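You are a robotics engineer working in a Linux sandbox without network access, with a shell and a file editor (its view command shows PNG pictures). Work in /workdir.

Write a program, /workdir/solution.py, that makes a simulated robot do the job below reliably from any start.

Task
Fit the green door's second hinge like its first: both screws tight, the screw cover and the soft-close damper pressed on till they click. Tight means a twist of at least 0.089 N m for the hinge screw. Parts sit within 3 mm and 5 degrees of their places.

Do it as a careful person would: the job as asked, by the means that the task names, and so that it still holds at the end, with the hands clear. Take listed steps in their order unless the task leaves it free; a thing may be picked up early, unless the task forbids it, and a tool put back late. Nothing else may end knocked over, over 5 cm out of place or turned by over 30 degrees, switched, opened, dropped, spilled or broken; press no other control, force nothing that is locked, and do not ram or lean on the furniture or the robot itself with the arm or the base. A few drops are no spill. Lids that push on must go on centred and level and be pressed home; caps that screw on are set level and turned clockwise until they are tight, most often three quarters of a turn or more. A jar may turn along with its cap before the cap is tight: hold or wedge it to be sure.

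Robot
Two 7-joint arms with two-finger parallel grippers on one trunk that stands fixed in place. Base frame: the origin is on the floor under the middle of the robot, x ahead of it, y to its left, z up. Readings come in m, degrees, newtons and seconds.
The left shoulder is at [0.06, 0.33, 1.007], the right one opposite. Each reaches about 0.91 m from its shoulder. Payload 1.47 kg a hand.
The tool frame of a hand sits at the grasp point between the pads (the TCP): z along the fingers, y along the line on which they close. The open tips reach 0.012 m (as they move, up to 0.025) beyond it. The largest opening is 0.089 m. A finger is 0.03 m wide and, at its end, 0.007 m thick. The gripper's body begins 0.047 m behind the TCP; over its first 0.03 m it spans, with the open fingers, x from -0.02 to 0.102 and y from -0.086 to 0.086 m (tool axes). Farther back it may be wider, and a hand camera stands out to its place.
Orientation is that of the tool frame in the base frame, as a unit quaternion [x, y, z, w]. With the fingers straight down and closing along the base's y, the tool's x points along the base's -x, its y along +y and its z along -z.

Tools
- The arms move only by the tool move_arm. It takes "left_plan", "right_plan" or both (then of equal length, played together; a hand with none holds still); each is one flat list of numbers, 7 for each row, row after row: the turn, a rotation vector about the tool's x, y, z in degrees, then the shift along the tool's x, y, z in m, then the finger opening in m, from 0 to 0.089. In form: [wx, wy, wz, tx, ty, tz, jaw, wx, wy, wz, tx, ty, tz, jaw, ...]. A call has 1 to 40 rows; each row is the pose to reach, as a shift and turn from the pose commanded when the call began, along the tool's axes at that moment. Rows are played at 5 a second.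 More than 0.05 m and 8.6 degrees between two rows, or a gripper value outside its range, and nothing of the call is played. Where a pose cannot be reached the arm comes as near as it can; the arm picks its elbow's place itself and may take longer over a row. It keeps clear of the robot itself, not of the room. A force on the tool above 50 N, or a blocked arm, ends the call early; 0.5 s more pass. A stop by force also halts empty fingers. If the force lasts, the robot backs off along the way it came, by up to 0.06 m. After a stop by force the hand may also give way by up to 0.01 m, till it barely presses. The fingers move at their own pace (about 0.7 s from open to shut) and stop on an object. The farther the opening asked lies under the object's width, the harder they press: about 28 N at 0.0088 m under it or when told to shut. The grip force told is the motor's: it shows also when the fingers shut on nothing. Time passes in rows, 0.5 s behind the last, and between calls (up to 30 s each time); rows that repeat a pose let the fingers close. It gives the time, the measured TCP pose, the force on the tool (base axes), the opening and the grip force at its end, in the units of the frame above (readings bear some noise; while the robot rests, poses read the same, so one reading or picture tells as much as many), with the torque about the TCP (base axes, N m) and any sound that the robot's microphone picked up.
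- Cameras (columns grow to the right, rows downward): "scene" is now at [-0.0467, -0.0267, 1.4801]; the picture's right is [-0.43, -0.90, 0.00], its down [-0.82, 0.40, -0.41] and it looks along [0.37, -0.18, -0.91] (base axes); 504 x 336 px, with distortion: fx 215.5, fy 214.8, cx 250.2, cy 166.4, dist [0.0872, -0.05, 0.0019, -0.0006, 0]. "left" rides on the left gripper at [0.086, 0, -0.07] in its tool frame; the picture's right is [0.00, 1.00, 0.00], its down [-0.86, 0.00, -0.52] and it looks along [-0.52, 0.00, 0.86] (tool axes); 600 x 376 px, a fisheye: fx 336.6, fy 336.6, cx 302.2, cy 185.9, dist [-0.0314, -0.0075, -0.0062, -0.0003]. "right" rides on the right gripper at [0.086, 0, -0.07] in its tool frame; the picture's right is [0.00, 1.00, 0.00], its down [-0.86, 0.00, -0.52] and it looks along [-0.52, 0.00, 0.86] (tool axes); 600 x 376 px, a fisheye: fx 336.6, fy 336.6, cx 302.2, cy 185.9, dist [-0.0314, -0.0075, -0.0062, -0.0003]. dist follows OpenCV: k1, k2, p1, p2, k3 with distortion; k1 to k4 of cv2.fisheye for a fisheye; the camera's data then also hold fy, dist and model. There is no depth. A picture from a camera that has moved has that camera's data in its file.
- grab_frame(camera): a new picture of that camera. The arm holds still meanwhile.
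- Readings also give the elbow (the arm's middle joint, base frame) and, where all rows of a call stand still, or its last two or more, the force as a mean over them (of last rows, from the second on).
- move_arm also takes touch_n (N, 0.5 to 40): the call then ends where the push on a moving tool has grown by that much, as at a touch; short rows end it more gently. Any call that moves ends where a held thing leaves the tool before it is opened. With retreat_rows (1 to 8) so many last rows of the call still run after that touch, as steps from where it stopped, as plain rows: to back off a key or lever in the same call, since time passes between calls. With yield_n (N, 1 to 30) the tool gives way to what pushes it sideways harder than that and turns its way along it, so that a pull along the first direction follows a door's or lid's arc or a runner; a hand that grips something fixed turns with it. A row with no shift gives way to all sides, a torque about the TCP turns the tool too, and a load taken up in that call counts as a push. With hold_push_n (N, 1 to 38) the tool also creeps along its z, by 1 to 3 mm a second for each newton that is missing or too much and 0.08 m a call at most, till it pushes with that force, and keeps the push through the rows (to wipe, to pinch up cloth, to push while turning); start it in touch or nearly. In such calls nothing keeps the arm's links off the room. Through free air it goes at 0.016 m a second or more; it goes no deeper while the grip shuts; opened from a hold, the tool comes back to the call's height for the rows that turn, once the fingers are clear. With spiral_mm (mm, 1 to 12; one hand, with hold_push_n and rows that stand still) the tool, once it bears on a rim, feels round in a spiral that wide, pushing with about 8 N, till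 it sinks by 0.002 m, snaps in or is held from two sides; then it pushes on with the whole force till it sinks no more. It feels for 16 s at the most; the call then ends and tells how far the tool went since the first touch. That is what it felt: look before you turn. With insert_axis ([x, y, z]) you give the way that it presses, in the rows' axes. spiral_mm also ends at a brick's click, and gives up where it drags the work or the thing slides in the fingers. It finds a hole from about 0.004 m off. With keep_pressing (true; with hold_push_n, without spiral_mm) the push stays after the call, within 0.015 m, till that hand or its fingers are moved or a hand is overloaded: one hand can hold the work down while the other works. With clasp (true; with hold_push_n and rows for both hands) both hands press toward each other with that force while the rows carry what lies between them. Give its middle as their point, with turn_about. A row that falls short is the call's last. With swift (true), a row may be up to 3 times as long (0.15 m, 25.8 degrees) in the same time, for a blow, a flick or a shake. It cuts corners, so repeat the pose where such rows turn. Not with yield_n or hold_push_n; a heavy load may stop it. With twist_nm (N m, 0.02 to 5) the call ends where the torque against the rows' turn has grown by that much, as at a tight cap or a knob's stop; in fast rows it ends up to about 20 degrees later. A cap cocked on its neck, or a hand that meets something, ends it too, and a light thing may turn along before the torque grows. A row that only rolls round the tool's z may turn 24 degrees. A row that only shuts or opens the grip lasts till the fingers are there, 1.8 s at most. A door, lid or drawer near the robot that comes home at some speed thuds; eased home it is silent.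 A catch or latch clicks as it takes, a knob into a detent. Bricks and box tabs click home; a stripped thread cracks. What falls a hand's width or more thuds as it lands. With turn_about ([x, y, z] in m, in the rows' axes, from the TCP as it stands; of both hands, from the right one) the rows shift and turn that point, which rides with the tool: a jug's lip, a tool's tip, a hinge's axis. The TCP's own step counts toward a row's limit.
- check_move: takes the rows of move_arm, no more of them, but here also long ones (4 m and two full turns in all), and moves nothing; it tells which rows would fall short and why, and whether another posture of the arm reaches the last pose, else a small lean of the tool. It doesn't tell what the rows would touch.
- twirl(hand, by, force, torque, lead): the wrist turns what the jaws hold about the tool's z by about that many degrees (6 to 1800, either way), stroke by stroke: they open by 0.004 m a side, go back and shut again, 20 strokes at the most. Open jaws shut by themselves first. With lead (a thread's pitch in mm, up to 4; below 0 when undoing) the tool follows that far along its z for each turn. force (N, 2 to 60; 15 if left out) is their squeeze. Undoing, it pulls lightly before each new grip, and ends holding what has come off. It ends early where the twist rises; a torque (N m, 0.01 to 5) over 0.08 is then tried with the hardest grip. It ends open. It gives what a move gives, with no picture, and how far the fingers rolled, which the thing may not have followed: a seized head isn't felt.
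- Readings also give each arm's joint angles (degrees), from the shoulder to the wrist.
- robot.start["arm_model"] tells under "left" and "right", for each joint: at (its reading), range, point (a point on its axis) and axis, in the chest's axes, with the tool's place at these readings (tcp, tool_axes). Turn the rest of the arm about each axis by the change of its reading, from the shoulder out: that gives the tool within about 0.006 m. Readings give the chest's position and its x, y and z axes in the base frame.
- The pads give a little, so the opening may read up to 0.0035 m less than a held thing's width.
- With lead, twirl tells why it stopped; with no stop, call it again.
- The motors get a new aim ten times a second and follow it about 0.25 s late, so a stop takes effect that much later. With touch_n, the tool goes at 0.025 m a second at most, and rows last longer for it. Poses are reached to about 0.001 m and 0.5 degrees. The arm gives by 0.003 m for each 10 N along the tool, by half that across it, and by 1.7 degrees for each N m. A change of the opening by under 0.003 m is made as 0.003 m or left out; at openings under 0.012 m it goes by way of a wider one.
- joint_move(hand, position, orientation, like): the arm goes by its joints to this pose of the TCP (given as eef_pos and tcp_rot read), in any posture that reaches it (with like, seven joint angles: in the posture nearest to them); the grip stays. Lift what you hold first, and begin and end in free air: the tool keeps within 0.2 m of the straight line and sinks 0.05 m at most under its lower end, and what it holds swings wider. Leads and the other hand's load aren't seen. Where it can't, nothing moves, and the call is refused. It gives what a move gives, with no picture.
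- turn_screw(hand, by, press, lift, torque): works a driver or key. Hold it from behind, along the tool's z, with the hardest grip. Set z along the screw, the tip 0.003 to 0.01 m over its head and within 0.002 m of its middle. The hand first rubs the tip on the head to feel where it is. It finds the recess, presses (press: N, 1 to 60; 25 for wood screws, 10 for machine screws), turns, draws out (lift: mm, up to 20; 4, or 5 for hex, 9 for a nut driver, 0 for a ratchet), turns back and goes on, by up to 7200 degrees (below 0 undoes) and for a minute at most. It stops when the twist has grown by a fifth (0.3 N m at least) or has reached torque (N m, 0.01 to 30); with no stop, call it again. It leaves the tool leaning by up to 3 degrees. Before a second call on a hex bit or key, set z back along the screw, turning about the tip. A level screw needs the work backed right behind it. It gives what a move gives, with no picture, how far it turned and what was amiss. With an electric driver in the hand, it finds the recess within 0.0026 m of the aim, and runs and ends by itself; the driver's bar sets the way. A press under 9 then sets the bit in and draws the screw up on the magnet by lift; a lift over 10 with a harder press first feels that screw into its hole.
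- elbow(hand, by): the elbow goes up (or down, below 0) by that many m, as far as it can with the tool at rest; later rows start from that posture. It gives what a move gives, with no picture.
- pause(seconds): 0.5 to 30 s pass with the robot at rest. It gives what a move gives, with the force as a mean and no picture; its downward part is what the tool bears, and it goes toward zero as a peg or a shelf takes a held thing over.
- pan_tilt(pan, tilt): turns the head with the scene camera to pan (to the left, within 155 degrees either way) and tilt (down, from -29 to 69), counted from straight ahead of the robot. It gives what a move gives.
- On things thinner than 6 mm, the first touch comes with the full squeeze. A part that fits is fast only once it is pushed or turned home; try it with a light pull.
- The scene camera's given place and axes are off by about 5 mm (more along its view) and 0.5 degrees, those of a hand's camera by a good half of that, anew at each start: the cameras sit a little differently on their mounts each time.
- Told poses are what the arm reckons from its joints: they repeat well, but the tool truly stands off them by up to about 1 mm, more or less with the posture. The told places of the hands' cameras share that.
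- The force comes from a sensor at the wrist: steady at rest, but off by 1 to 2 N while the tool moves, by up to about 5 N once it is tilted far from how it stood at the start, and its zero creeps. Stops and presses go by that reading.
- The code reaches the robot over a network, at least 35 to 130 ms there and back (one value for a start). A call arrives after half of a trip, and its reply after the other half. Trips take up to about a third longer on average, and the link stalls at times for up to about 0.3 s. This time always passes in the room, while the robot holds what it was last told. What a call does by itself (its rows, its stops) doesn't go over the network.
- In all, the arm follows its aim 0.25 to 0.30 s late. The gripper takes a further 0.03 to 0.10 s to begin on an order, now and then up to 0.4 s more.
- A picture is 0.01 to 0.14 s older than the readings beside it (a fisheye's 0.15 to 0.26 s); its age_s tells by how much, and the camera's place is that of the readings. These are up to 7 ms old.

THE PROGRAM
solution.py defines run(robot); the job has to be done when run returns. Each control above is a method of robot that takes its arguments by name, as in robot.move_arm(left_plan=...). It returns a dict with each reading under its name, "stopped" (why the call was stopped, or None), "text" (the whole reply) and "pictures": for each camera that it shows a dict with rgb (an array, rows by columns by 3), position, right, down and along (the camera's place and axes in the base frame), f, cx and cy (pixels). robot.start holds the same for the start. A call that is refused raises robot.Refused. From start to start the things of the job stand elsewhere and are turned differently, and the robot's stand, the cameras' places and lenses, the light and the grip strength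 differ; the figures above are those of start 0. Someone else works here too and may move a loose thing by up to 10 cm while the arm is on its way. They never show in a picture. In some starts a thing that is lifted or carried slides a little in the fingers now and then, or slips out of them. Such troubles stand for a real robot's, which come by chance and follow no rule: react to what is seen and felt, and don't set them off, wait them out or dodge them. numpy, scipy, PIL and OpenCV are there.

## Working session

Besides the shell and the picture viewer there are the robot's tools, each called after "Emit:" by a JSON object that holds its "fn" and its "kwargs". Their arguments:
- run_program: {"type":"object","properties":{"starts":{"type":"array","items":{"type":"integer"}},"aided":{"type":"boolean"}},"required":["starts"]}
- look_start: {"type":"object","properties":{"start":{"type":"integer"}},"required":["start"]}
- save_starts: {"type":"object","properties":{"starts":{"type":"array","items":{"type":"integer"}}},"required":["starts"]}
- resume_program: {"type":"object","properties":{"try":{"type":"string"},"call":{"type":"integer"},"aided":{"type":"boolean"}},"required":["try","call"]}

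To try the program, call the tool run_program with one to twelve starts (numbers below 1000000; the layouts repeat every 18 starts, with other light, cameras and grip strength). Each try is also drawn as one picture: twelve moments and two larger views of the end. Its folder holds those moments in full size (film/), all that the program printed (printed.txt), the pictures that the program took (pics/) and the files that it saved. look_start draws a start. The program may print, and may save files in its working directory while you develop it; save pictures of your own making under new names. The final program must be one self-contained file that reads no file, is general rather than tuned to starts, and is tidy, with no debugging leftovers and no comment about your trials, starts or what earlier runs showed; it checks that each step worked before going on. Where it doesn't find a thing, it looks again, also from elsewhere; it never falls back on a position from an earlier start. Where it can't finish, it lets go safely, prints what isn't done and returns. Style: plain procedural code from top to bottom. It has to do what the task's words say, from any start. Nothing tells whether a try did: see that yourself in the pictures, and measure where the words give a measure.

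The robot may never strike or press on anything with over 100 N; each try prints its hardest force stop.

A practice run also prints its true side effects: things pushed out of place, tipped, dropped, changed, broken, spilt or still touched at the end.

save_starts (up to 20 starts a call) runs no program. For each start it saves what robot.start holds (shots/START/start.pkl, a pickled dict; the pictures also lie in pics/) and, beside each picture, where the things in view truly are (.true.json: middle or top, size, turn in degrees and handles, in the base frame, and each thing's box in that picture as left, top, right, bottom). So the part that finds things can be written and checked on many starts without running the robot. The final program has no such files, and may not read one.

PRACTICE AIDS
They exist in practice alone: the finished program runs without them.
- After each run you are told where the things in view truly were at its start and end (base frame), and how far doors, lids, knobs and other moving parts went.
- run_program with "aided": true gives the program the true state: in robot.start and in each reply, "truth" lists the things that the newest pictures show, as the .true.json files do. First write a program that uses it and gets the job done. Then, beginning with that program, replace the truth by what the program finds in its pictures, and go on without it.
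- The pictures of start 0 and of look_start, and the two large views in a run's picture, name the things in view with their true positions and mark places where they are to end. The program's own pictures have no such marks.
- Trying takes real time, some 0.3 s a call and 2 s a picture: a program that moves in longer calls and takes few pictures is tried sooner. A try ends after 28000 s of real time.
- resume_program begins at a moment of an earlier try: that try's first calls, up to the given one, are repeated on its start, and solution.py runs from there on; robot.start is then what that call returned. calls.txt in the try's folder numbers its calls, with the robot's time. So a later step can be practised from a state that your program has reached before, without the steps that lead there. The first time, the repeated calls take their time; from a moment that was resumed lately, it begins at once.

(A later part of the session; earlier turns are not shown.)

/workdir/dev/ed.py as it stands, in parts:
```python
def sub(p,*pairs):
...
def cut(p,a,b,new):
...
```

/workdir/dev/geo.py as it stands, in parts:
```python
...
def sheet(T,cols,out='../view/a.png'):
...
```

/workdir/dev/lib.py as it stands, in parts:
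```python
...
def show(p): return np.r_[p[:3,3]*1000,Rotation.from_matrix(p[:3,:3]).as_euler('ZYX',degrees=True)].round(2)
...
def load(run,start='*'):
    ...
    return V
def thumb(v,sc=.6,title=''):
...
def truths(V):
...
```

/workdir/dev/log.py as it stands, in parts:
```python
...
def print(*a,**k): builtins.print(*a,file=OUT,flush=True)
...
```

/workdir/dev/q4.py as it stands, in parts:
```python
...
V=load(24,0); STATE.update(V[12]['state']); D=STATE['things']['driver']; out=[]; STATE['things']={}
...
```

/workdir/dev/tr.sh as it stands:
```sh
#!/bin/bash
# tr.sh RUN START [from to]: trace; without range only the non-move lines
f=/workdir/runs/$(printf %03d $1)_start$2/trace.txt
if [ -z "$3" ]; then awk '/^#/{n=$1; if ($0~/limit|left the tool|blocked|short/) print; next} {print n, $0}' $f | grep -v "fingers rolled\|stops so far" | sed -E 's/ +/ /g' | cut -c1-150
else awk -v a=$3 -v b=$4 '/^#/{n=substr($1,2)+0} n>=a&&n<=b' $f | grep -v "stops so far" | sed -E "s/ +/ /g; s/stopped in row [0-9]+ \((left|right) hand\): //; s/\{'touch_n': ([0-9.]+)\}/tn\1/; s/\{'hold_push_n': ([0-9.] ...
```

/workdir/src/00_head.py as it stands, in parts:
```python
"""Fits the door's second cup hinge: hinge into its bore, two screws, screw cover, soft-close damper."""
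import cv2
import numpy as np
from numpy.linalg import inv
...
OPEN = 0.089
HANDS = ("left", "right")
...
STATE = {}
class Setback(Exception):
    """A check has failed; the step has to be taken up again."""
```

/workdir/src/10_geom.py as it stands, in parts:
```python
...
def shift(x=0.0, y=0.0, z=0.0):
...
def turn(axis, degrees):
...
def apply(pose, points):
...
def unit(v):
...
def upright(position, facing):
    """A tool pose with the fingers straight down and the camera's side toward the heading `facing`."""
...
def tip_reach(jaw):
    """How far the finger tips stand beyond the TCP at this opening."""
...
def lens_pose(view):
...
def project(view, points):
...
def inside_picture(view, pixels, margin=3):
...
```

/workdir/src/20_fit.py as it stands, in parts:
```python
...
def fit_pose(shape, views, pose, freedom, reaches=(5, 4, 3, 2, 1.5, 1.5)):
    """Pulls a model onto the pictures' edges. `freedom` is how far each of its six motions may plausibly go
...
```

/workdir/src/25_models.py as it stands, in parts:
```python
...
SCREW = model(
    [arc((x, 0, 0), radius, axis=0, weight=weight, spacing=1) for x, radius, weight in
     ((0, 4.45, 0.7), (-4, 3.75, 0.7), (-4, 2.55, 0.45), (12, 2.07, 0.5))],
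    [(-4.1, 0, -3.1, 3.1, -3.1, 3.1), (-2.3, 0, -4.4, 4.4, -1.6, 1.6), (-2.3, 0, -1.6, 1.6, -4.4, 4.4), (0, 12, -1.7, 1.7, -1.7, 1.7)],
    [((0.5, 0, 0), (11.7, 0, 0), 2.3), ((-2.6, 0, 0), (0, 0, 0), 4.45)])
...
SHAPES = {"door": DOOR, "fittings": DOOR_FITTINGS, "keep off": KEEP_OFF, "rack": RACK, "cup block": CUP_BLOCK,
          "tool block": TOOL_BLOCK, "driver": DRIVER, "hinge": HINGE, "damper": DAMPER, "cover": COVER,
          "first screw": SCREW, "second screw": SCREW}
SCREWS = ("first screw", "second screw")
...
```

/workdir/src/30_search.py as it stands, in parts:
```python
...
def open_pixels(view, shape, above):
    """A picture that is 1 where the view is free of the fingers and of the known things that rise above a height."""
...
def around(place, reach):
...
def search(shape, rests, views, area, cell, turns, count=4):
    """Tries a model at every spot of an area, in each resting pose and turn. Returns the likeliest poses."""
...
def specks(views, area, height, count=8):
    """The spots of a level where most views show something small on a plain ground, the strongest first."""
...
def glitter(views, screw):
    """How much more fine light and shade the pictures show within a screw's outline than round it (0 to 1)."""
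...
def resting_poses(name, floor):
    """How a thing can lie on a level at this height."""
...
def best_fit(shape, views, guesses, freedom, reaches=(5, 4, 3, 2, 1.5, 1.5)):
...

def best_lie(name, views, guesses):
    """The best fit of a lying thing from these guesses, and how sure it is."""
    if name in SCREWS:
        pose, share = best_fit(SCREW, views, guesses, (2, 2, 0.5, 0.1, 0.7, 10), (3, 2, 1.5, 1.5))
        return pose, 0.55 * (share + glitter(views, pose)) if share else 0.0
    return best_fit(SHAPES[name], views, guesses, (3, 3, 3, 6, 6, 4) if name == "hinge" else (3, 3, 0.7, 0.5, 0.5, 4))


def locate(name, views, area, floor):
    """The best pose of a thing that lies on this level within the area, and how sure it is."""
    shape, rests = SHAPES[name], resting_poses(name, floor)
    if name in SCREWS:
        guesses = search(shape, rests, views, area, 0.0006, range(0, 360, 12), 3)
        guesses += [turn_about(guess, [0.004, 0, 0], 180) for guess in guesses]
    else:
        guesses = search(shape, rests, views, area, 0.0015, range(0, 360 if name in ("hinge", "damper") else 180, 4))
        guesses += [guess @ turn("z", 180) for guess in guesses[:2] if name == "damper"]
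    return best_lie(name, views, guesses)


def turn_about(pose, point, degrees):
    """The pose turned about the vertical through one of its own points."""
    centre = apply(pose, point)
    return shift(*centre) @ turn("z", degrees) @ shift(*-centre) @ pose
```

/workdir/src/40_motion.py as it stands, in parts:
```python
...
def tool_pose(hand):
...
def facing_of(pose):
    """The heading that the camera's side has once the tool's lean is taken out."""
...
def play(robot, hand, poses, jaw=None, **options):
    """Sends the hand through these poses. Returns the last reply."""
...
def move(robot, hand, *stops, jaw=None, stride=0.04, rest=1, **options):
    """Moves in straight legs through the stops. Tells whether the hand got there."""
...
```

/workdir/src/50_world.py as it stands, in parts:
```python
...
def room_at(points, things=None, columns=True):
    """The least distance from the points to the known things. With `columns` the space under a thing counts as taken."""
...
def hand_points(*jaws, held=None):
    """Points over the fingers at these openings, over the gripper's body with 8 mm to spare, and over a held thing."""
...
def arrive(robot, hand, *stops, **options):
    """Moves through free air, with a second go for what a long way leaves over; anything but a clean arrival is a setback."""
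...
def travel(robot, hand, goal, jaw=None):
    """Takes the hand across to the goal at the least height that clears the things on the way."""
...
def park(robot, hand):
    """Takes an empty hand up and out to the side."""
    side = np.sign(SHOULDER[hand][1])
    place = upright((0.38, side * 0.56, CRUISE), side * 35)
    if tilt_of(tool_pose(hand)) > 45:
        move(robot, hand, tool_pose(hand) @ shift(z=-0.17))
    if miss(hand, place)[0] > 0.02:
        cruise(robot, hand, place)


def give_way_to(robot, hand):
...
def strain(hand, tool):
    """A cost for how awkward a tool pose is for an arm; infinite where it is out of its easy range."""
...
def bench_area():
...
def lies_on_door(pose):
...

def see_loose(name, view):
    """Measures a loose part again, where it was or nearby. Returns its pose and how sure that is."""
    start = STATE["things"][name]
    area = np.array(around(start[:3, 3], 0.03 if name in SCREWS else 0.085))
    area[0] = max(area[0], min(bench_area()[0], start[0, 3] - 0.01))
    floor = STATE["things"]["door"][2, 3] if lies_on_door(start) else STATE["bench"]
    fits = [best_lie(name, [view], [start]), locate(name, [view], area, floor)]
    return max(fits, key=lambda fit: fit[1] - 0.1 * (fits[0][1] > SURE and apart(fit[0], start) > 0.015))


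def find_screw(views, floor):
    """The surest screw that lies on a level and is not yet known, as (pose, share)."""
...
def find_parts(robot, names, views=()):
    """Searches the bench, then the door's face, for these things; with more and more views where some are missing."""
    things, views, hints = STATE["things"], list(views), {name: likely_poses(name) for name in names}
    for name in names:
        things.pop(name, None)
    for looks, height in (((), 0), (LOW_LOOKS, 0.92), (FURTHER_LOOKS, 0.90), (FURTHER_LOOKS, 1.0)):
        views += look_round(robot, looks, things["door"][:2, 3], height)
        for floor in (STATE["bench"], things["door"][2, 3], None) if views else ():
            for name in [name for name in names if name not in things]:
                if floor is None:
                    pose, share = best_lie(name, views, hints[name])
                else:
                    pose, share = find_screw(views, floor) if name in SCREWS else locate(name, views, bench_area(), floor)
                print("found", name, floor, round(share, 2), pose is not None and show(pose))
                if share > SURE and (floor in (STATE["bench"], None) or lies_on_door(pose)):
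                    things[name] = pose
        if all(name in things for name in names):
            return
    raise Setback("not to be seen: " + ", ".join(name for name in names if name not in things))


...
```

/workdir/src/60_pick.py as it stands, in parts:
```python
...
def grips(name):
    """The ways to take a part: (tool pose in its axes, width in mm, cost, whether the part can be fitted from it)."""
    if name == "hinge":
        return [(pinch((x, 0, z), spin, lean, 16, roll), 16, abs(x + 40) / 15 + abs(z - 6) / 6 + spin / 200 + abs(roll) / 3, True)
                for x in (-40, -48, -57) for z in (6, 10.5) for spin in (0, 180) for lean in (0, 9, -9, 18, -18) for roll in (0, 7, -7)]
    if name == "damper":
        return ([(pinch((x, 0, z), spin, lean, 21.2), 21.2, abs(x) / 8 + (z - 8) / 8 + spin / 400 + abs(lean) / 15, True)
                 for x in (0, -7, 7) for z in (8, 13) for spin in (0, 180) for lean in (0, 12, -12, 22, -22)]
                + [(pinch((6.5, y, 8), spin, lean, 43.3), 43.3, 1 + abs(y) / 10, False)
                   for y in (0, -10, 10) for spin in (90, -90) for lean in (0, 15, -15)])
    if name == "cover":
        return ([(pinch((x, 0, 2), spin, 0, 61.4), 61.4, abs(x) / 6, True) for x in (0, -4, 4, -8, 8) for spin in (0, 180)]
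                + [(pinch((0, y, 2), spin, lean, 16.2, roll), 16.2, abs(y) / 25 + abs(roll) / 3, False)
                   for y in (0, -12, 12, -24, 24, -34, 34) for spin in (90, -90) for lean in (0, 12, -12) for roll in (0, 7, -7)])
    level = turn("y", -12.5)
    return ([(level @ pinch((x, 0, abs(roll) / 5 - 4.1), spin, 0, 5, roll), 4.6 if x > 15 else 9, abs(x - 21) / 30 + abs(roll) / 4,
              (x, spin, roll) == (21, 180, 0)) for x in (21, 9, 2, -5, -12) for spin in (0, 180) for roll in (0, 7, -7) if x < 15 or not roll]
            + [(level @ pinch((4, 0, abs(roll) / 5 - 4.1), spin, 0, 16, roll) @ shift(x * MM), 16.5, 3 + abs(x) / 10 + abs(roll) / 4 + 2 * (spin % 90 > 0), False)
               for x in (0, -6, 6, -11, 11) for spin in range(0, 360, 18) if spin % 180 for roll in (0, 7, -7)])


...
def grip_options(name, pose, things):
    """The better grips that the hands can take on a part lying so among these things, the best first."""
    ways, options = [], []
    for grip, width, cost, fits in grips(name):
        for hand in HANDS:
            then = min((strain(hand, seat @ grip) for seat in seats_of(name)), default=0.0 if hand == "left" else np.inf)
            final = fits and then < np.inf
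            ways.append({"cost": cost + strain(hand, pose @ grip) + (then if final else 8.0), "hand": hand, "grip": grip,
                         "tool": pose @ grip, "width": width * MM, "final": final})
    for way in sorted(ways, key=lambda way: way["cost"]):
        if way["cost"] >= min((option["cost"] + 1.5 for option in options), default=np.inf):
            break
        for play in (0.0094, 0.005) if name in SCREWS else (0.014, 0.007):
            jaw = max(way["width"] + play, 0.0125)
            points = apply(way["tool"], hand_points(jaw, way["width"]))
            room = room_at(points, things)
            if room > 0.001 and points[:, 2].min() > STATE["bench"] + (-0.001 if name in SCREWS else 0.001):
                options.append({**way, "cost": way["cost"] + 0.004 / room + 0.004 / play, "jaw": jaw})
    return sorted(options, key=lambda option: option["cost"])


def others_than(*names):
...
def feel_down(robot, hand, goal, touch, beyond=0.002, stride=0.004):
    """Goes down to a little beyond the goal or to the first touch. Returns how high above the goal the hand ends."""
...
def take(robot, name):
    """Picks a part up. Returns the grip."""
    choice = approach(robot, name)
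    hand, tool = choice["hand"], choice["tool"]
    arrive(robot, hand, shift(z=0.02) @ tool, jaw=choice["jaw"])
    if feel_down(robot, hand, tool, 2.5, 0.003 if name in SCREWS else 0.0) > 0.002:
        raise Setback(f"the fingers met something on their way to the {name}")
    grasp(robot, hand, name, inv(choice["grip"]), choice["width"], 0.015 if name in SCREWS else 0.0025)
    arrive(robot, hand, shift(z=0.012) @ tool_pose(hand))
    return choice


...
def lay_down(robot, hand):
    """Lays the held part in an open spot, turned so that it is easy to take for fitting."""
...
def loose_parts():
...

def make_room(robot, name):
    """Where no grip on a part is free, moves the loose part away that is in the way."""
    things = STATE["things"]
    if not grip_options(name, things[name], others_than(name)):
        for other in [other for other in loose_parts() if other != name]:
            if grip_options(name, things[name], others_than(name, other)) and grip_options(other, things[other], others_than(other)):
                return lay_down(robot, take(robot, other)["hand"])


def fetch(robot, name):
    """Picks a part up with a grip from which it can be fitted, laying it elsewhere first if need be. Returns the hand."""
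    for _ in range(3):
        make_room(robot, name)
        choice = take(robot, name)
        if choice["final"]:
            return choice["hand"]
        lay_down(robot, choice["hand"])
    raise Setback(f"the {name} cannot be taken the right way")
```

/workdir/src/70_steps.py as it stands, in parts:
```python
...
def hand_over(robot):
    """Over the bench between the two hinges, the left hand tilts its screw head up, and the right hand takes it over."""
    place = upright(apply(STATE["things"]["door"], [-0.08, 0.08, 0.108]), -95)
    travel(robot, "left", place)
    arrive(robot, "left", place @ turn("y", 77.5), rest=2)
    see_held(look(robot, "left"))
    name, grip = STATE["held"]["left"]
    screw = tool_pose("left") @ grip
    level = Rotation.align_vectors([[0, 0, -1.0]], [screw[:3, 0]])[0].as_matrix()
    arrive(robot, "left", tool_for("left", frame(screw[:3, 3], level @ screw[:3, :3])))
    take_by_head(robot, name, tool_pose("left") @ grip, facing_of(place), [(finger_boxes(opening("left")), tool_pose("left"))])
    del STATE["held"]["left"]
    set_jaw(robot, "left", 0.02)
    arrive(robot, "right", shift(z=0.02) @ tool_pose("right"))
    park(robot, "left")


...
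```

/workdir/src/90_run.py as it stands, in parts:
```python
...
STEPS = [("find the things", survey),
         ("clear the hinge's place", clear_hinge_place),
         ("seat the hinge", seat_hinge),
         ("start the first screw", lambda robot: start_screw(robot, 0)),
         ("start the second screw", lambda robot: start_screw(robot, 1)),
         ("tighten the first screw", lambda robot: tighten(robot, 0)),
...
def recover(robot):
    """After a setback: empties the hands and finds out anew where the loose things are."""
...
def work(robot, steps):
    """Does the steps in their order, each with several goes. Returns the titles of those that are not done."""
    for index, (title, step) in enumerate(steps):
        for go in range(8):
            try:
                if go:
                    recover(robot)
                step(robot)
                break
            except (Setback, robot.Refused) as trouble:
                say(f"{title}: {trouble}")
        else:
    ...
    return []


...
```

```bash
cd /workdir/dev && cat ed.py && cat > e1.py <<'EOF'
from ed import *
sub('30_search',('''        pose, share = best_fit(SCREW, views, guesses, (2, 2, 0.5, 0.1, 0.7, 10), (3, 2, 1.5, 1.5))
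''','''        fits = [fit_pose(SCREW, views, guess, (0.5, 2, 2, 0.1, 0.7, 0.7) if abs(guess[2, 0]) > 0.8 else (2, 2, 0.5, 0.1, 0.7, 10),
                         (3, 2, 1.5, 1.5)) for guess in guesses]
        pose, share = max(fits, key=lambda fit: fit[1], default=(np.eye(4), 0.0))
'''),('''        guesses += [turn_about(guess, [0.004, 0, 0], 180) for guess in guesses]
''','''        guesses += [turn_about(guess, [0.004, 0, 0], 180) for guess in guesses]
        guesses += [shift(*apply(guess, [-0.001, 0, 0])[:2], floor + 0.004) @ turn("y", -90) for guess in guesses]
'''))
EOF
python3 e1.py; cat > s3.py <<'EOF'
from lib import *
from multiprocessing import Pool
def job(a):
    run,s=a; V=load(run,s); out=[]
    for i,v in enumerate(V):
        STATE.update(v['state'])
        if 'bench' not in v['state'] or v['state']['held']: continue
        for t in v['truth'] or []:
            if t['name']=='hinge screw' and t['centre'][2]<.752:
                c=np.array(t['centre']); d=np.linalg.norm(lens_pose(v)[:3,3]-c)
                if d>.2 or not inside_picture(v,project(v,c),20): continue
                if open_pixels(v,SCREW,.75)[tuple(project(v,c).astype(int)[::-1])]<1: continue
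                fl=STATE['bench']; g=search(SCREW,resting_poses('first screw',fl),[v],around(c,.02),.0006,range(0,360,12),3)
                g+=[turn_about(x,[.004,0,0],180) for x in g]
                h=[shift(*apply(x,[-.001,0,0])[:2],fl+.004)@turn('y',-90) for x in g]
                a=best_fit(SCREW,[v],g,(2,2,.5,.1,.7,10),(3,2,1.5,1.5)); b=best_fit(SCREW,[v],h,(.5,2,2,.1,.7,.7),(3,2,1.5,1.5))
                out.append((t['tilt']>170,a[1],b[1],np.linalg.norm(b[0][:2,3]-c[:2])*1e3,d,run,s,i))
    return out
with Pool(4) as p: R=np.array(sum(p.map(job,[(40,s) for s in (4,6,7,8,9,11,12,13,14,15,16,17)]+[(38,s) for s in (0,1,2,3,5,10)]),[]),float)
for k in (0,1):
    r=R[R[:,0]==k]; dd=r[:,2]-r[:,1]; print('standing' if k else 'lying',len(r),'stand-lie',np.percentile(dd,[0,2,10,50,90,98,100]).round(2),'stand share',np.percentile(r[:,2],[0,50,100]).round(2))
    bad=r[dd>-.05] if not k else r[dd<.05]; print(bad[:14].round(2))
EOF
nproc; time python3 s3.py
```

```text
def sub(p,*pairs):
    p='/workdir/src/'+p; s=open(p).read()
    for a,b in pairs:
        assert s.count(a)==1,(p,a,s.count(a)); s=s.replace(a,b)
    open(p,'w').write(s)
def cut(p,a,b,new):
    p='/workdir/src/'+p; s=open(p).read(); i=s.index(a); j=s.index(b,i) if b else len(s); open(p,'w').write(s[:i]+new+s[j:])
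2
lying 151 stand-lie [-0.3  -0.3  -0.18 -0.04  0.05  0.09  0.13] stand share [0.21 0.44 0.61]
[[ 0.    0.44  0.44  5.9   0.18 40.    4.   12.  ]
 [ 0.    0.5   0.47  4.95  0.15 40.    4.   13.  ]
 [ 0.    0.39  0.37  7.25  0.14 40.    4.   13.  ]
 [ 0.    0.44  0.45  5.87  0.15 40.    4.   19.  ]
 [ 0.    0.37  0.34  6.2   0.15 40.    4.   19.  ]
 [ 0.    0.5   0.54  5.27  0.18 40.    4.   24.  ]
 [ 0.    0.29  0.35  8.87  0.14 40.    4.   25.  ]
 [ 0.    0.54  0.51  4.43  0.19 40.    6.   18.  ]
 [ 0.    0.55  0.51  4.03  0.19 40.    6.   26.  ]
 [ 0.    0.41  0.37  4.26  0.15 40.    6.   27.  ]
 [ 0.    0.45  0.4   4.75  0.19 40.    6.   31.  ]
 [ 0.    0.34  0.41  0.63  0.15 40.    6.   32.  ]
 [ 0.    0.42  0.39  4.94  0.19 40.    6.   37.  ]
 [ 0.    0.43  0.38  4.82  0.15 40.    6.   38.  ]]
standing 39 stand-lie [-0.02  0.03  0.07  0.15  0.21  0.24  0.24] stand share [0.35 0.55 0.7 ]
[[ 1.    0.38  0.35  1.2   0.17 40.    9.   59.  ]
 [ 1.    0.4   0.45  1.65  0.17 40.    9.   77.  ]]Traceback (most recent call last):
  File "/workdir/dev/e1.py", line 2, in <module>
    sub('30_search',('''        pose, share = best_fit(SCREW, views, guesses, (2, 2, 0.5, 0.1, 0.7, 10), (3, 2, 1.5, 1.5))
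    ~~~^^^^^^^^^^^^^^^^^^^^^^^^^^^^^^^^^^^^^^^^^^^^^^^^^^^^^^^^^^^^^^^^^^^^^^^^^^^^^^^^^^^^^^^^^^^^^^^^^^^^^^^^^^^^^^^^^^^
    ''','''        fits = [fit_pose(SCREW, views, guess, (0.5, 2, 2, 0.1, 0.7, 0.7) if abs(guess[2, 0]) > 0.8 else (2, 2, 0.5, 0.1, 0.7, 10),
    ^^^^^^^^^^^^^^^^^^^^^^^^^^^^^^^^^^^^^^^^^^^^^^^^^^^^^^^^^^^^^^^^^^^^^^^^^^^^^^^^^^^^^^^^^^^^^^^^^^^^^^^^^^^^^^^^^^^^^^^^^^^^^^^^^^^^^^^^^
    ...<4 lines>...
            guesses += [shift(*apply(guess, [-0.001, 0, 0])[:2], floor + 0.004) @ turn("y", -90) for guess in guesses]
            ^^^^^^^^^^^^^^^^^^^^^^^^^^^^^^^^^^^^^^^^^^^^^^^^^^^^^^^^^^^^^^^^^^^^^^^^^^^^^^^^^^^^^^^^^^^^^^^^^^^^^^^^^^
    '''))
    ^^^^^
  File "/workdir/dev/ed.py", line 2, in sub
    p='/workdir/src/'+p; s=open(p).read()
                           ~~~~^^^
FileNotFoundError: [Errno 2] No such file or directory: '/workdir/src/30_search'

real	0m15.778s
user	0m28.652s
sys	0m1.416s
```

```bash
cd /workdir/dev && cat > s4.py <<'EOF'
from lib import *
from multiprocessing import Pool
def job(a):
    run,s=a; V=load(run,s); out=[]
    for i in range(len(V)-3):
        W=V[i:i+4]
        if not all(abs(w['tool'][2,3]-.92)<.025 and w['jaw']>.085 for w in W) or [w['hand'] for w in W]!=['right','right','left','left']: continue
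        STATE.update(V[min(i+4,len(V)-1)]['state']); STATE['things']={k:v for k,v in STATE['things'].items() if 'screw' not in k}
        for t in truths(W).get('hinge screw',[]):
            if t['centre'][2]<.752:
                c=np.array(t['centre']); r=[]
                for U in (W,V[:8]+W) if i==8 else (W,):
                    fl=STATE['bench']; g=search(SCREW,resting_poses('first screw',fl),U,around(c,.015),.0006,range(0,360,12),3)
                    g+=[turn_about(x,[.004,0,0],180) for x in g]
                    h=[shift(*apply(x,[-.001,0,0])[:2],fl+.004)@turn('y',-90) for x in g]
                    a=best_fit(SCREW,U,g,(2,2,.5,.1,.7,10),(3,2,1.5,1.5)); b=best_fit(SCREW,U,h,(.5,2,2,.1,.7,.7),(3,2,1.5,1.5))
                    out.append((t['tilt']>170,a[1],b[1],glitter(U,a[0]),glitter(U,b[0]),np.linalg.norm(b[0][:2,3]-c[:2])*1e3,len(U),run,s,i))
    return out
with Pool(2) as p: R=np.array(sum(p.map(job,[(40,s) for s in (4,6,7,8,9,11,12,13,14,15,16,17)]+[(38,s) for s in (0,1,2,3,5,10)]),[]),float)
for k in (0,1):
    r=R[R[:,0]==k]; dd=r[:,2]-r[:,1]; dg=r[:,4]-r[:,3]; q=[0,2,10,50,90,98,100]
    print('standing' if k else 'lying',len(r),'stand-lie',np.percentile(dd,q).round(2),'glit',np.percentile(dg,q).round(2),'sum',np.percentile(dd+dg,q).round(2),'sure',np.percentile(.55*(r[:,2]+r[:,4]),[0,50,100]).round(2))
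    bad=r[dd>-.03] if not k else r[dd<.05]; print(bad[:10].round(2))
EOF
time python3 s4.py
```

```text
lying 109 stand-lie [-0.24 -0.21 -0.19 -0.14 -0.08 -0.06 -0.04] glit [-0.51 -0.43 -0.22 -0.13 -0.07 -0.03 -0.02] sum [-0.61 -0.55 -0.4  -0.27 -0.19 -0.14 -0.08] sure [0.24 0.41 0.55]
[]
standing 21 stand-lie [0.06 0.06 0.07 0.1  0.15 0.16 0.16] glit [0.01 0.01 0.04 0.09 0.11 0.18 0.21] sum [0.07 0.08 0.1  0.19 0.27 0.33 0.38] sure [0.48 0.62 0.72]
[]
real	0m57.881s
user	1m39.710s
sys	0m2.969s
```

```bash
cd /workdir/dev && cat > e1.py <<'EOF'
from ed import *
cut('30_search.py','def best_lie(','def turn_about(','''def best_lie(name, views, guesses):
    """The best fit of a thing at rest from these guesses, and how sure it is."""
    if name in SCREWS:
        stands = bool(guesses) and abs(guesses[0][2, 0]) > 0.8
        pose, share = best_fit(SCREW, views, guesses, (0.5, 2, 2, 0.1, 0.7, 0.7) if stands else (2, 2, 0.5, 0.1, 0.7, 10), (3, 2, 1.5, 1.5))
        return pose, 0.55 * (share + glitter(views, pose)) if share else 0.0
    return best_fit(SHAPES[name], views, guesses, (3, 3, 3, 6, 6, 4) if name == "hinge" else (3, 3, 0.7, 0.5, 0.5, 4))


def locate(name, views, area, floor):
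    """The best pose of a thing that rests on this level within the area, and how sure it is."""
    shape, rests = SHAPES[name], resting_poses(name, floor)
    if name not in SCREWS:
        guesses = search(shape, rests, views, area, 0.0015, range(0, 360 if name in ("hinge", "damper") else 180, 4))
        return best_lie(name, views, guesses + [guess @ turn("z", 180) for guess in guesses[:2] if name == "damper"])
    lying = search(shape, rests, views, area, 0.0006, range(0, 360, 12), 3)
    lying += [turn_about(guess, [0.004, 0, 0], 180) for guess in lying]
    # It takes views from several sides to tell a screw that stands on its head from one that lies.
    standing = [shift(*apply(guess, [-0.001, 0, 0])[:2], floor + 0.004) @ turn("y", -90) for guess in lying if len(views) > 1]
    return max(best_lie(name, views, lying), best_lie(name, views, standing), key=lambda fit: fit[1])


''')
sub('50_world.py',('''def see_loose(name, view):''','''def floor_under(pose):
    return STATE["things"]["door"][2, 3] if lies_on_door(pose) else STATE["bench"]


def see_loose(name, view):'''),('''    floor = STATE["things"]["door"][2, 3] if lies_on_door(start) else STATE["bench"]
    fits = [best_lie(name, [view], [start]), locate(name, [view], area, floor)]''','''    fits = [best_lie(name, [view], [start]), locate(name, [view], area, floor_under(start))]'''),
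('''                    pose, share = best_lie(name, views, hints[name])
''','''                    pose, share = max((best_lie(name, views, [hint]) for hint in hints[name]), key=lambda fit: fit[1], default=(None, 0.0))
'''))
sub('60_pick.py',('abs(x - 21) / 30','abs(x - 19.5) / 30'),('== (21, 180, 0)) for x in (21, 9','== (19.5, 180, 0)) for x in (19.5, 9'),
('''    ways, options = [], []
''','''    ways, options, floor = [], [], floor_under(pose)
    things = {other: place for other, place in things.items() if other != "door" or not lies_on_door(pose)}
'''),('points[:, 2].min() > STATE["bench"] + (-0.001','points[:, 2].min() > floor + (-0.001'),
('''        raise Setback(f"the fingers met something on their way to the {name}")
''','''        raise Setback(f"the fingers met something on their way to the {name}")
    if name in SCREWS:
        # The tips rise a little as they shut; pressed down, they do not ride over the shank.
        play(robot, hand, [STATE["aim"][hand]] * 6, hold_push_n=3.5)
'''))
cut('60_pick.py','def make_room(','def fetch(','''def rake_strokes(name):
    """The strokes with which the inside of one finger, leaning, can push a screw: (cost, hand, first pose, last pose)."""
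    screw, things, points, strokes = STATE["things"][name], others_than(name), hand_points(OPEN), []
    height = floor_under(screw) + (0.0105 if screw[2, 0] > 0.8 else 0.0035 if lies_on_door(screw) else 0.0015)
    head = apply(screw, [-0.002, 0, 0])
    for facing, side, aside in itertools.product(range(0, 360, 15), (1, -1), (0.0, 0.01, -0.01)):
        tool = upright((0, 0, 0), facing) @ turn("x", side * 28)
        way, edge = unit(tool[:3, 2] * [1, 1, 0]), apply(tool, [aside, side * OPEN / 2, tip_reach(OPEN)])
        tool = shift(*(head - edge)[:2], height - apply(tool, points)[:, 2].min()) @ tool
        first, effort = shift(*-0.018 * way) @ tool, {hand: strain(hand, tool) for hand in HANDS}
        if min(effort.values()) < np.inf and room_at(apply(first, points), things) > 0.0012:
            free = itertools.takewhile(lambda far: room_at(apply(tool, points) + far * way, things, False) > 0.0012, np.arange(-0.01, 0.016, 0.004))
            far, hand = max(free, default=-0.018), min(effort, key=effort.get)
            gain = min(room_at([head + (far + 0.008) * way], things), 0.02) + far - 0.3 * abs(aside)
            strokes += [(effort[hand] - 400 * gain, hand, first, shift(*far * way) @ tool)] * int(far > 0)
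    return strokes


def rake(robot, name):
    """Pushes a screw over where it stands on its head, or out of a place where it cannot be taken."""
    strokes = rake_strokes(name)
    if not strokes:
        raise Setback(f"there is no room to get at the {name}")
    _, hand, first, last = min(strokes, key=lambda stroke: stroke[0])
    give_way_to(robot, hand)
    travel(robot, hand, shift(z=0.02) @ first, OPEN)
    rise = shift(z=max(feel_down(robot, hand, first, 2.5, 0.0), 0.0))
    move(robot, hand, rise @ last, stride=0.003, touch_n=4)
    arrive(robot, hand, shift(z=0.002) @ rise @ first, shift(z=0.04) @ first, stride=0.01)
    find_parts(robot, [name])


def make_room(robot, name):
    """Where no grip on a part is free, moves the loose part away that is in the way, or else rakes a screw out."""
    things = STATE["things"]
    if name in SCREWS and things[name][2, 0] > 0.8:
        rake(robot, name)
    if not grip_options(name, things[name], others_than(name)):
        for other in [other for other in loose_parts() if other != name]:
            if grip_options(name, things[name], others_than(name, other)) and grip_options(other, things[other], others_than(other)):
                return lay_down(robot, take(robot, other)["hand"])
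        if name in SCREWS:
            rake(robot, name)


''')
sub('60_pick.py',('''    ways, options, floor = [], [], floor_under(pose)
''','''    if name in SCREWS and abs(pose[2, 0]) > 0.8:
        return []
    ways, options, floor = [], [], floor_under(pose)
'''))
sub('00_head.py',('import cv2\n','import itertools\n\nimport cv2\n'))
sub('70_steps.py',('''Over the bench between the two hinges, the left''','''Low over the door's bare face, the left'''),('[-0.08, 0.08, 0.108]','[0.07, 0.06, 0.055]'))
sub('50_world.py',('tool_pose(hand) @ shift(z=-0.17))','tool_pose(hand) @ shift(0.05, 0, -0.17))'))
sub('90_run.py',('range(8)','range(20)'))
EOF
python3 e1.py && cat > s5.py <<'EOF'
from lib import *
import time
for run,s,call in ((40,11,270),(40,9,480),(40,12,290)):
    S=pickle.load(open(f'/workdir/runs/0{run}_start{s}/states.pkl','rb')); st=S[max(k for k in S if k<=call)]; STATE.update(st)
    V=load(run,s); W=[V[i:i+4] for i in range(len(V)-3) if [w['hand'] for w in V[i:i+4]]==['right','right','left','left'] and all(w['jaw']>.085 for w in V[i:i+4])][-1]
    names=[n for n in SCREWS if n not in STATE['fitted']]
    for n in names: STATE['things'].pop(n,None)
    for n in names:
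        p,sh=find_screw(W,STATE['bench']); STATE['things'][n]=p; print(s,n,sh,show(p),p[2,0].round(2))
    for n in names:
        t=time.time(); o=grip_options(n,STATE['things'][n],others_than(n)); k=sorted(rake_strokes(n),key=lambda x:x[0]); print(' ',n,len(o),len(k),time.time()-t)
        for x in k[:3]: print('    ',round(x[0],2),x[1],show(x[2]),facing_of(x[2]).__round__(),((x[3]-x[2])[:3,3]*1000).round())
EOF
python3 s5.py
```

```text
11 first screw 0.6496350652080006 [ 298.67 -262.02  743.98 -152.78  -89.86  152.78] 1.0
11 second screw 0.5239289982792579 [380.38 -57.26 744.39 105.33  12.38   2.01] -0.21
  first screw 0 102 1.4339570999145508
     -11.48 right [ 290.85 -275.58  785.39  -30.      0.    152.  ] -30 [-16. -28.   0.]
     -11.48 right [ 285.12 -254.19  785.39   60.      0.   -152.  ] 60 [-28.  16.   0.]
     -11.47 right [ 283.55 -257.97  785.39   75.      0.   -152.  ] 75 [-31.   8.   0.]
  second screw 0 2 4.664971113204956
     0.01 right [ 370.9   -43.49  776.39    0.      0.   -152.  ] 0 [ 0. 24.  0.]
     1.13 left [370.9  -43.49 776.39 180.     0.   152.  ] 180 [ 0. 24.  0.]
9 second screw 0.717316005310039 [372.84   2.75 744.3  -21.73 -89.92  21.73] 1.0
  second screw 0 67 1.0083162784576416
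     -11.6 left [ 387.97    6.81  785.63  -75.      0.   -152.  ] -75 [31.  8.  0.]
     -11.6 right [ 368.79   17.88  785.63   15.      0.   -152.  ] 15 [-8. 31.  0.]
     -11.6 right [387.97  -1.3  785.63  75.     0.   152.  ] 75 [31. -8.  0.]
12 second screw 0.5216900590068413 [ 357.45 -178.83  744.42 -101.33  -89.96  101.33] 1.0
  second screw 0 72 1.1712560653686523
     -11.6 right [ 346.38 -167.76  785.68   45.      0.   -152.  ] 45 [-23.  23.   0.]
     -11.59 right [ 343.89 -171.    785.68   60.      0.   -152.  ] 60 [-28.  16.   0.]
     -11.58 right [ 349.62 -165.27  785.68   30.      0.   -152.  ] 30 [-16.  28.   0.]
```

```bash
cd /workdir && cat > dev/x_rec.py <<'EOF'
def AFTER(robot):
    recover(robot); work(robot,STEPS[STATE['step']:])
EOF
dev/tr.sh 40 11 147 150 | cut -c1-100; python3 dev/mk.py 40 152 start=11 last=5 ex=x_rec.py
```

```text
#147 t283 l p[334.1 24.8 870.2] f-95 tilt58.6 F[ 1.5 -2.6 1.9] T[ 0.45 0.11 -0.21] jaw0.0 g20 q[ 47 
 {'heard': 'thud'}
start the first screw: the first screw has slipped in the left hand
#148 t285 pause r {'seconds': 1.0} p[ 380.3 -560.1 1050.2] f-35 tilt0.3 F[ 0.1 -0.1 0.3] T[0.01 0.01
#149 t287 l p[346.4 169.4 958.4] f-95 tilt58.5 F[ 1.9 -2.8 1.8] T[ 0.45 0.15 -0.25] jaw0.0 g20 q[ 28
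#150 t288 l p[ 345.9 169.6 1050.4] f-95 tilt58.4 F[ 2.1 -2.9 2.2] T[ 0.5 0.15 -0.29] jaw0.0 g20 q[ 2
/workdir/runs/040_start11/states.pkl step 3
```

Emit:
{"fn": "resume_program", "kwargs": {"try": "040_start11", "call": 152, "aided": true}}

```text
start 11: the program ran to its end; ended at 1863 s after 713 calls; force stops 0; side effects: none; picture: runs/042_start11/film.png
truly, at the start (base frame, m): loose cup hinge middle [0.265, -0.125, 0.756], turned 18.0 degrees; hinge screw middle [0.279, -0.227, 0.743], turned 165.0 degrees; hinge screw middle [0.298, -0.28, 0.743], turned -120.0 degrees; hinge screw cover middle [0.328, -0.01, 0.745], turned 94.0 degrees; soft-close damper middle [0.37, 0.239, 0.751], turned 0.0 degrees; electric cross screwdriver middle [0.483, -0.252, 0.899], turned -82.0 degrees; way bar (green end pushed in: it drives in; red: o middle [0.479, -0.253, 0.848], slid to 0.005 (shut -0.005, open 0.005); electric cross screwdriver shaft middle [0.484, -0.252, 0.795], turned to 0.0 degrees (shut 0.0, open 360.0); tool block middle [0.484, -0.252, 0.775], turned -82.0 degrees; handover label middle [0.433, 0.335, 0.8], turned -90.0 degrees; hinge leaflet middle [0.705, -0.005, 0.873], turned -91.0 degrees; label feeder middle [0.474, 0.335, 0.77], turned -90.0 degrees
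truly, at the end (base frame, m): loose cup hinge middle [0.388, -0.055, 0.767], turned -90.0 degrees; hinge screw middle [0.383, -0.045, 0.743], turned 146.0 degrees; hinge screw middle [0.491, -0.012, 0.765], turned 56.0 degrees; hinge screw cover middle [0.325, 0.015, 0.745], turned 180.0 degrees; soft-close damper middle [0.37, 0.239, 0.751], turned 0.0 degrees; hinge leaflet middle [0.705, -0.005, 0.873], turned -91.0 degrees; handover label middle [0.433, 0.335, 0.8], turned -90.0 degrees; label feeder middle [0.474, 0.335, 0.77], turned -90.0 degrees; electric cross screwdriver middle [0.483, -0.252, 0.899], turned -82.0 degrees; way bar (green end pushed in: it drives in; red: o middle [0.479, -0.253, 0.848], slid to 0.005 (shut -0.005, open 0.005); electric cross screwdriver shaft middle [0.484, -0.252, 0.795], turned to 0.0 degrees (shut 0.0, open 360.0); tool block middle [0.484, -0.252, 0.775], turned -82.0 degrees; handover box right inner wall middle [0.357, 0.432, 0.741], turned to -0.0 degrees (shut 90.0, open 0.0); handover box right wall top middle [0.357, 0.464, 0.741], turned to -0.0 degrees (shut 90.0, open 0.0)
truly, parts that move: way bar (green end pushed in: it drives in; red: o slides from -5 (shut) to 5 (open) mm: 5 at the start, 5 to 5 on the way, 5 at the end; electric cross screwdriver shaft turns from 0 (shut) to 360 (open) degrees: 0 at the start, 0 to 0 on the way, 0 at the end; handover box right outer wall turns from 90 (shut) to 0 (open) degrees: -0 at the start, -0 to -0 on the way, -0 at the end; handover box back wall turns from 90 (shut) to 0 (open) degrees: -0 at the start, -0 to -0 on the way, -0 at the end; handover box right back ear turns from 90 (shut) to 0 (open) degrees: 0 at the start, 0 to 0 on the way, 0 at the end;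 handover box right wall top turns from 90 (shut) to 0 (open) degrees: -0 at the start, -0 to -0 on the way, -0 at the end; handover box front wall turns from 90 (shut) to 0 (open) degrees: 0 at the start, 0 to 0 on the way, 0 at the end; handover box right front ear turns from 90 (shut) to 0 (open) degrees: -0 at the start, -0 to -0 on the way, -0 at the end
start the first screw: the first screw has slipped in the left hand
start the first screw: there is no room to get at the first screw
start the first screw: there is no room to get at the first screw
start the first screw: there is no room to get at the first screw
start the first screw: there is no room to get at the first screw
start the first screw: there is no room to take the first screw
start the first screw: there is no room to get at the first screw
start the first screw: there is no room to get at the first screw
start the first screw: there is no room to get at the first screw
start the first screw: there is no room to get at the first screw
start the first screw: there is no room to get at the first screw
start the first screw: there is no room to get at the first screw
start the first screw: there is no room to get at the first screw
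start the first screw: there is no room to get at the first screw
start the first screw: there is no room to get at the first screw
start the first screw: there is no room to get at the first screw
start the first screw: there is no room to get at the first screw
start the first screw: there is no room to get at the first screw
start the first screw: there is no room to get at the first screw
start the first screw: there is no room to get at the first screw
== end at call 865 t 1862.9
```

```bash
cd /workdir; dev/tr.sh 42 11 168 262 | sed -E 's/ T\[[^]]*\]//; s/ e\[[^]]*\]//; s/ q\[[^]]*\]//' | grep -v "joint_move\| pic \|1050\.\|1049\.\| 9[12][09]\.[0-9]\]" | cut -c1-130
```

```text
found damper 0.7401149530835806 0.67 [370.55 233.38 740.01 90.16 0.08 0.13]
found cover 0.7401149530835806 0.69 [325.49 14.93 739.68 89.49 0.03 0.03]
found first screw 0.7401149530835806 0.58 [ 298.6 -262. 744.03 -168.51 -89.86 168.51]
found second screw 0.7401149530835806 0.52 [381.48 -56.67 744.1 114.43 12.42 1.39]
== step 3 start the first screw at call 170
#174 t347 r p[ 290.9 -275.2 805.4] f-30 tilt27.9 F[-0.1 0.1 0.3] jaw88.8 g0 
#175 t349 r tn2.5 p[ 291.2 -275.4 785.2] f-30 tilt27.9 F[ 0.1 -0.1 0.3] jaw88.8 g0 
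#176 t352 r tn4 p[ 274.7 -302.7 785.1] f-30 tilt27.9 F[-0.2 0. 0.3] jaw88.8 g0 
#177 t354 r p[ 290.2 -275. 824.6] f-30 tilt27.9 F[-0.3 -0.2 0.2] jaw88.8 g0 
found first screw 0.7401149530835806 0.63 [ 291.55 -272.11 744.13 -112.62 12.44 -1. ]
#197 t396 l p[ 284.9 -290.7 839.8] f68 tilt0.9 F[-0.1 -0.1 0. ] jaw13.7 g0 
first screw seen 0.63 [ 291.56 -272.72 744.17 -125.33 12.44 -1.15]
#199 t398 l p[ 280.8 -289.3 795.4] f55 tilt1.2 F[-0.3 -0.3 -0.1] jaw13.7 g0 
first screw seen 0.54 [ 291.07 -272.56 744.2 -124.18 12.46 -0.9 ]
#201 t400 l p[ 280.7 -288.7 785.7] f56 tilt1.1 F[ 0.3 -0.2 -0.3] jaw13.7 g0 
#202 t402 l tn2.5 p[ 280.7 -288.9 765.5] f56 tilt1.1 F[-0.4 -0.2 0.3] jaw13.7 g0 TOUCH 
#203 t403 l push3.5 p[ 280.9 -289. 765.4] f56 tilt1.0 F[-0.1 0.2 3.4] jaw13.7 g0 
#204 t405 l p[ 281.7 -289.4 764.9] f56 tilt0.8 F[ 0.5 -1. 2.7] jaw4.1 g25 
#205 t406 l p[ 281.2 -288.6 774.4] f56 tilt1.0 F[-0.3 0. 0. ] jaw4.1 g25 
#206 t406 l p[ 282.1 -289.6 776.9] f56 tilt1.0 F[ 0.2 -0.5 0.1] jaw4.1 g26 
#207 t412 l p[484.7 5. 818.7] f-95 tilt0.2 F[ 0. -0.1 -0.1] jaw0.0 g23 the held thing left the tool; the com
start the first screw: the first screw has slipped in the left hand
#225 t444 l p[304.1 144.9 920. ] f-165 tilt0.2 F[ 0.1 -0.2 -0.2] jaw88.8 g0 
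found damper 0.7401149530835806 0.31 [ 285.44 -144.26 739.86 -90.04 0.03 -0.01]
found cover 0.7401149530835806 0.69 [325.34 14.82 739.85 89.69 0.11 0.13]
found first screw 0.7401149530835806 0.49 [381.82 -57.43 744. 110.37 12.5 0.51]
found second screw 0.7401149530835806 0.43 [380.06 221.1 744.22 -70.55 -89.95 70.55]
found damper 0.7621149530835806 0.34 [366.22 -31.39 761.54 -87.44 0.1 0.04]
found damper None 0.63 [370.56 233.49 740.07 90.11 0.23 0.12]
== step 3 start the first screw at call 226
start the first screw: there is no room to get at the first screw
#231 t482 r p[ 304.5 -185.3 920. ] f155 tilt0.0 F[0. 0.2 0.2] jaw88.8 g0 
found damper 0.7401149530835806 0.69 [370.47 233.28 740.14 90.77 0.24 0.11]
found cover 0.7401149530835806 0.72 [325.35 14.87 739.93 89.47 0.07 -0.05]
found first screw 0.7401149530835806 0.53 [381.69 -57.02 744.01 111.43 12.49 0.74]
found second screw 0.7401149530835806 0.24 [ 370.53 210.43 744.09 105.09 -89.9 -105.09]
found second screw 0.7621149530835806 0.0 False
found second screw None 0.23 [380.22 221.34 744.26 -60.9 -89.91 60.9 ]
#249 t522 r p[ 315.2 -266. 899.7] f20 tilt0.2 F[0.3 0.2 0.1] jaw88.8 g0 
#253 t528 r p[ 344.5 -106.2 899.8] f90 tilt0.3 F[ 0.1 -0.3 0.3] jaw88.8 g0 
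#257 t534 r p[344.3 5. 899.9] f0 tilt0.3 F[0.2 0.1 0.1] jaw88.8 g0 
#261 t540 r p[454.6 -26. 899.9] f120 tilt0.1 F[ 0.1 -0.3 0. ] jaw88.8 g0 
```

```bash
cd /workdir; grep -h "^found" runs/0{38,40,42}_start*/trace.txt | awk '{n=$2; i=($3=="screw"||$3=="block")?4:3; if($3=="screw")n="screw"; f=substr($i,1,4); if(f=="0.73")f="0.74"; print n,f,$(i+1)}' | python3 -c "
import sys,collections,numpy as np
D=collections.defaultdict(list)
for l in sys.stdin:
    a=l.split(); D[a[0],a[1]].append(float(a[2]))
for k,v in sorted(D.items()): print(k,len(v),np.histogram(v,[0,.25,.3,.34,.38,.42,.46,.5,.55,.6,1])[0])
"; grep "^found second screw" runs/042_start11/trace.txt | sed -E 's/ +/ /g; s/(0\.7[0-9])[0-9]+/\1/' | cut -c1-70 | head -24
```

```text
('cover', '0.74') 88 [ 0  0  0  0  0  0  1  2 20 65]
('cup', '0.74') 24 [ 0  0  0  0  0  0  0  1  0 23]
('damper', '0.74') 88 [ 0  4 17  0  0  0  1 10 25 31]
('damper', '0.76') 21 [ 0  5 12  4  0  0  0  0  0  0]
('damper', 'None') 21 [ 0  0  0  0  0  0  0  0  0 21]
('hinge', '0.74') 31 [ 0  0  0  0  0  1  1  3 12 14]
('rack', '0.74') 24 [ 0  0  0  0  0  0  0  1  1 22]
('screw', '0.74') 183 [ 4  2  3 13  7 16  7 36 57 38]
('screw', '0.76') 22 [20  0  0  0  0  0  0  0  0  2]
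('screw', 'None') 20 [ 2  3  0  4  0  0  0  0  0 11]
found second screw 0.74 0.52 [381.48 -56.67 744.1 114.43 12.42 1.39]
found second screw 0.74 0.43 [380.06 221.1 744.22 -70.55 -89.95 70.55]
found second screw 0.74 0.24 [ 370.53 210.43 744.09 105.09 -89.9 -105.
found second screw 0.76 0.0 False
found second screw None 0.23 [380.22 221.34 744.26 -60.9 -89.91 60.9 ]
found second screw 0.74 0.23 [367.2 209.17 744.25 31.03 12.42 1.52]
found second screw 0.76 0.62 [494.24 -13.78 766.28 143.32 12.38 -0.15]
found second screw 0.74 0.37 [366.28 250.57 744.17 65.91 12.45 1.28]
found second screw 0.76 0.0 False
found second screw None 0.64 [494.48 -14.07 766.48 142.24 12.37 -0.38]
found second screw 0.74 0.22 [368.42 208.51 744.08 11.85 12.48 -0.03]
found second screw 0.76 0.0 False
found second screw None 0.62 [494.41 -14.22 766.46 145.66 12.34 0.35]
found second screw 0.74 0.44 [382.44 223.84 744.2 42.54 -89.99 -42.54]
found second screw 0.74 0.36 [366.15 250.76 744.13 66.73 12.44 1.45]
found second screw 0.76 0.0 False
found second screw None 0.27 [ 381.82 223.51 744.21 134.79 -89.94 -134
found second screw 0.74 0.57 [383.18 -48.94 744.32 92.93 12.5 -0.67]
found second screw 0.74 0.34 [366.86 249.58 744.1 66.07 12.44 1.31]
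found second screw 0.76 0.0 False
found second screw None 0.34 [383.28 -49.27 744.41 97.43 12.54 0.31]
found second screw 0.74 0.55 [383.24 -49.22 744.24 93.53 12.34 2.06]
found second screw 0.74 0.37 [383.11 -49.58 744.37 95.45 12.52 -0.12]
found second screw 0.76 0.0 False
```

```bash
cd /workdir/dev && cat > s6.py <<'EOF'
from lib import *
V=load(42,11); I=[i for i in range(len(V)-3) if [w['hand'] for w in V[i:i+4]]==['right','right','left','left'] and all(w['jaw']>.085 and abs(w['tool'][2,3]-.92)<.025 for w in V[i:i+4])]
print(I); W=V[I[2]:I[2]+4]; STATE.update(V[I[2]+16]['state']); STATE['things']={k:v for k,v in STATE['things'].items() if 'screw' not in k}; print(list(STATE['things']))
d=STATE['things']['door']; c=np.array([.494,-.014,.765])
print([ (project(w,c).round(),open_pixels(w,None,.765)[tuple(project(w,c).astype(int)[::-1].clip(0,375))]) for w in W])
print(np.round(specks(W,bench_area(),d[2,3]+.003,20),3))
sheet([thumb(w,.75) for w in W],2)
EOF
python3 s6.py
```

```text
[0, 4, 10, 14, 20, 26, 30, 34, 38, 44, 50, 56, 62, 68, 74, 80, 86, 92, 98, 104, 110, 114, 118, 122, 126, 130, 134, 138, 142, 148]
['door', 'fittings', 'keep off', 'driver', 'tool block', 'rack', 'cup block', 'hinge']
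[(array([525., 226.]), np.float32(1.0)), (array([244., 301.]), np.float32(1.0)), (array([397., 295.]), np.float32(1.0)), (array([113., 261.]), np.float32(1.0))]
[[ 0.355  0.235  0.765]
 [ 0.375 -0.066  0.765]
 [ 0.376  0.074  0.765]
 [ 0.33  -0.233  0.765]
 [ 0.33  -0.245  0.765]
 [ 0.432 -0.126  0.765]
 [ 0.376 -0.08   0.765]
 [ 0.36   0.22   0.765]
 [ 0.377 -0.044  0.765]
 [ 0.373 -0.22   0.765]
 [ 0.376  0.129  0.765]
 [ 0.376  0.163  0.765]
 [ 0.423 -0.314  0.765]
 [ 0.376  0.028  0.765]
 [ 0.377  0.013  0.765]
 [ 0.33  -0.2    0.765]
 [ 0.272 -0.148  0.765]
 [ 0.271 -0.095  0.765]
 [ 0.387  0.168  0.765]
 [ 0.416  0.281  0.765]]
```

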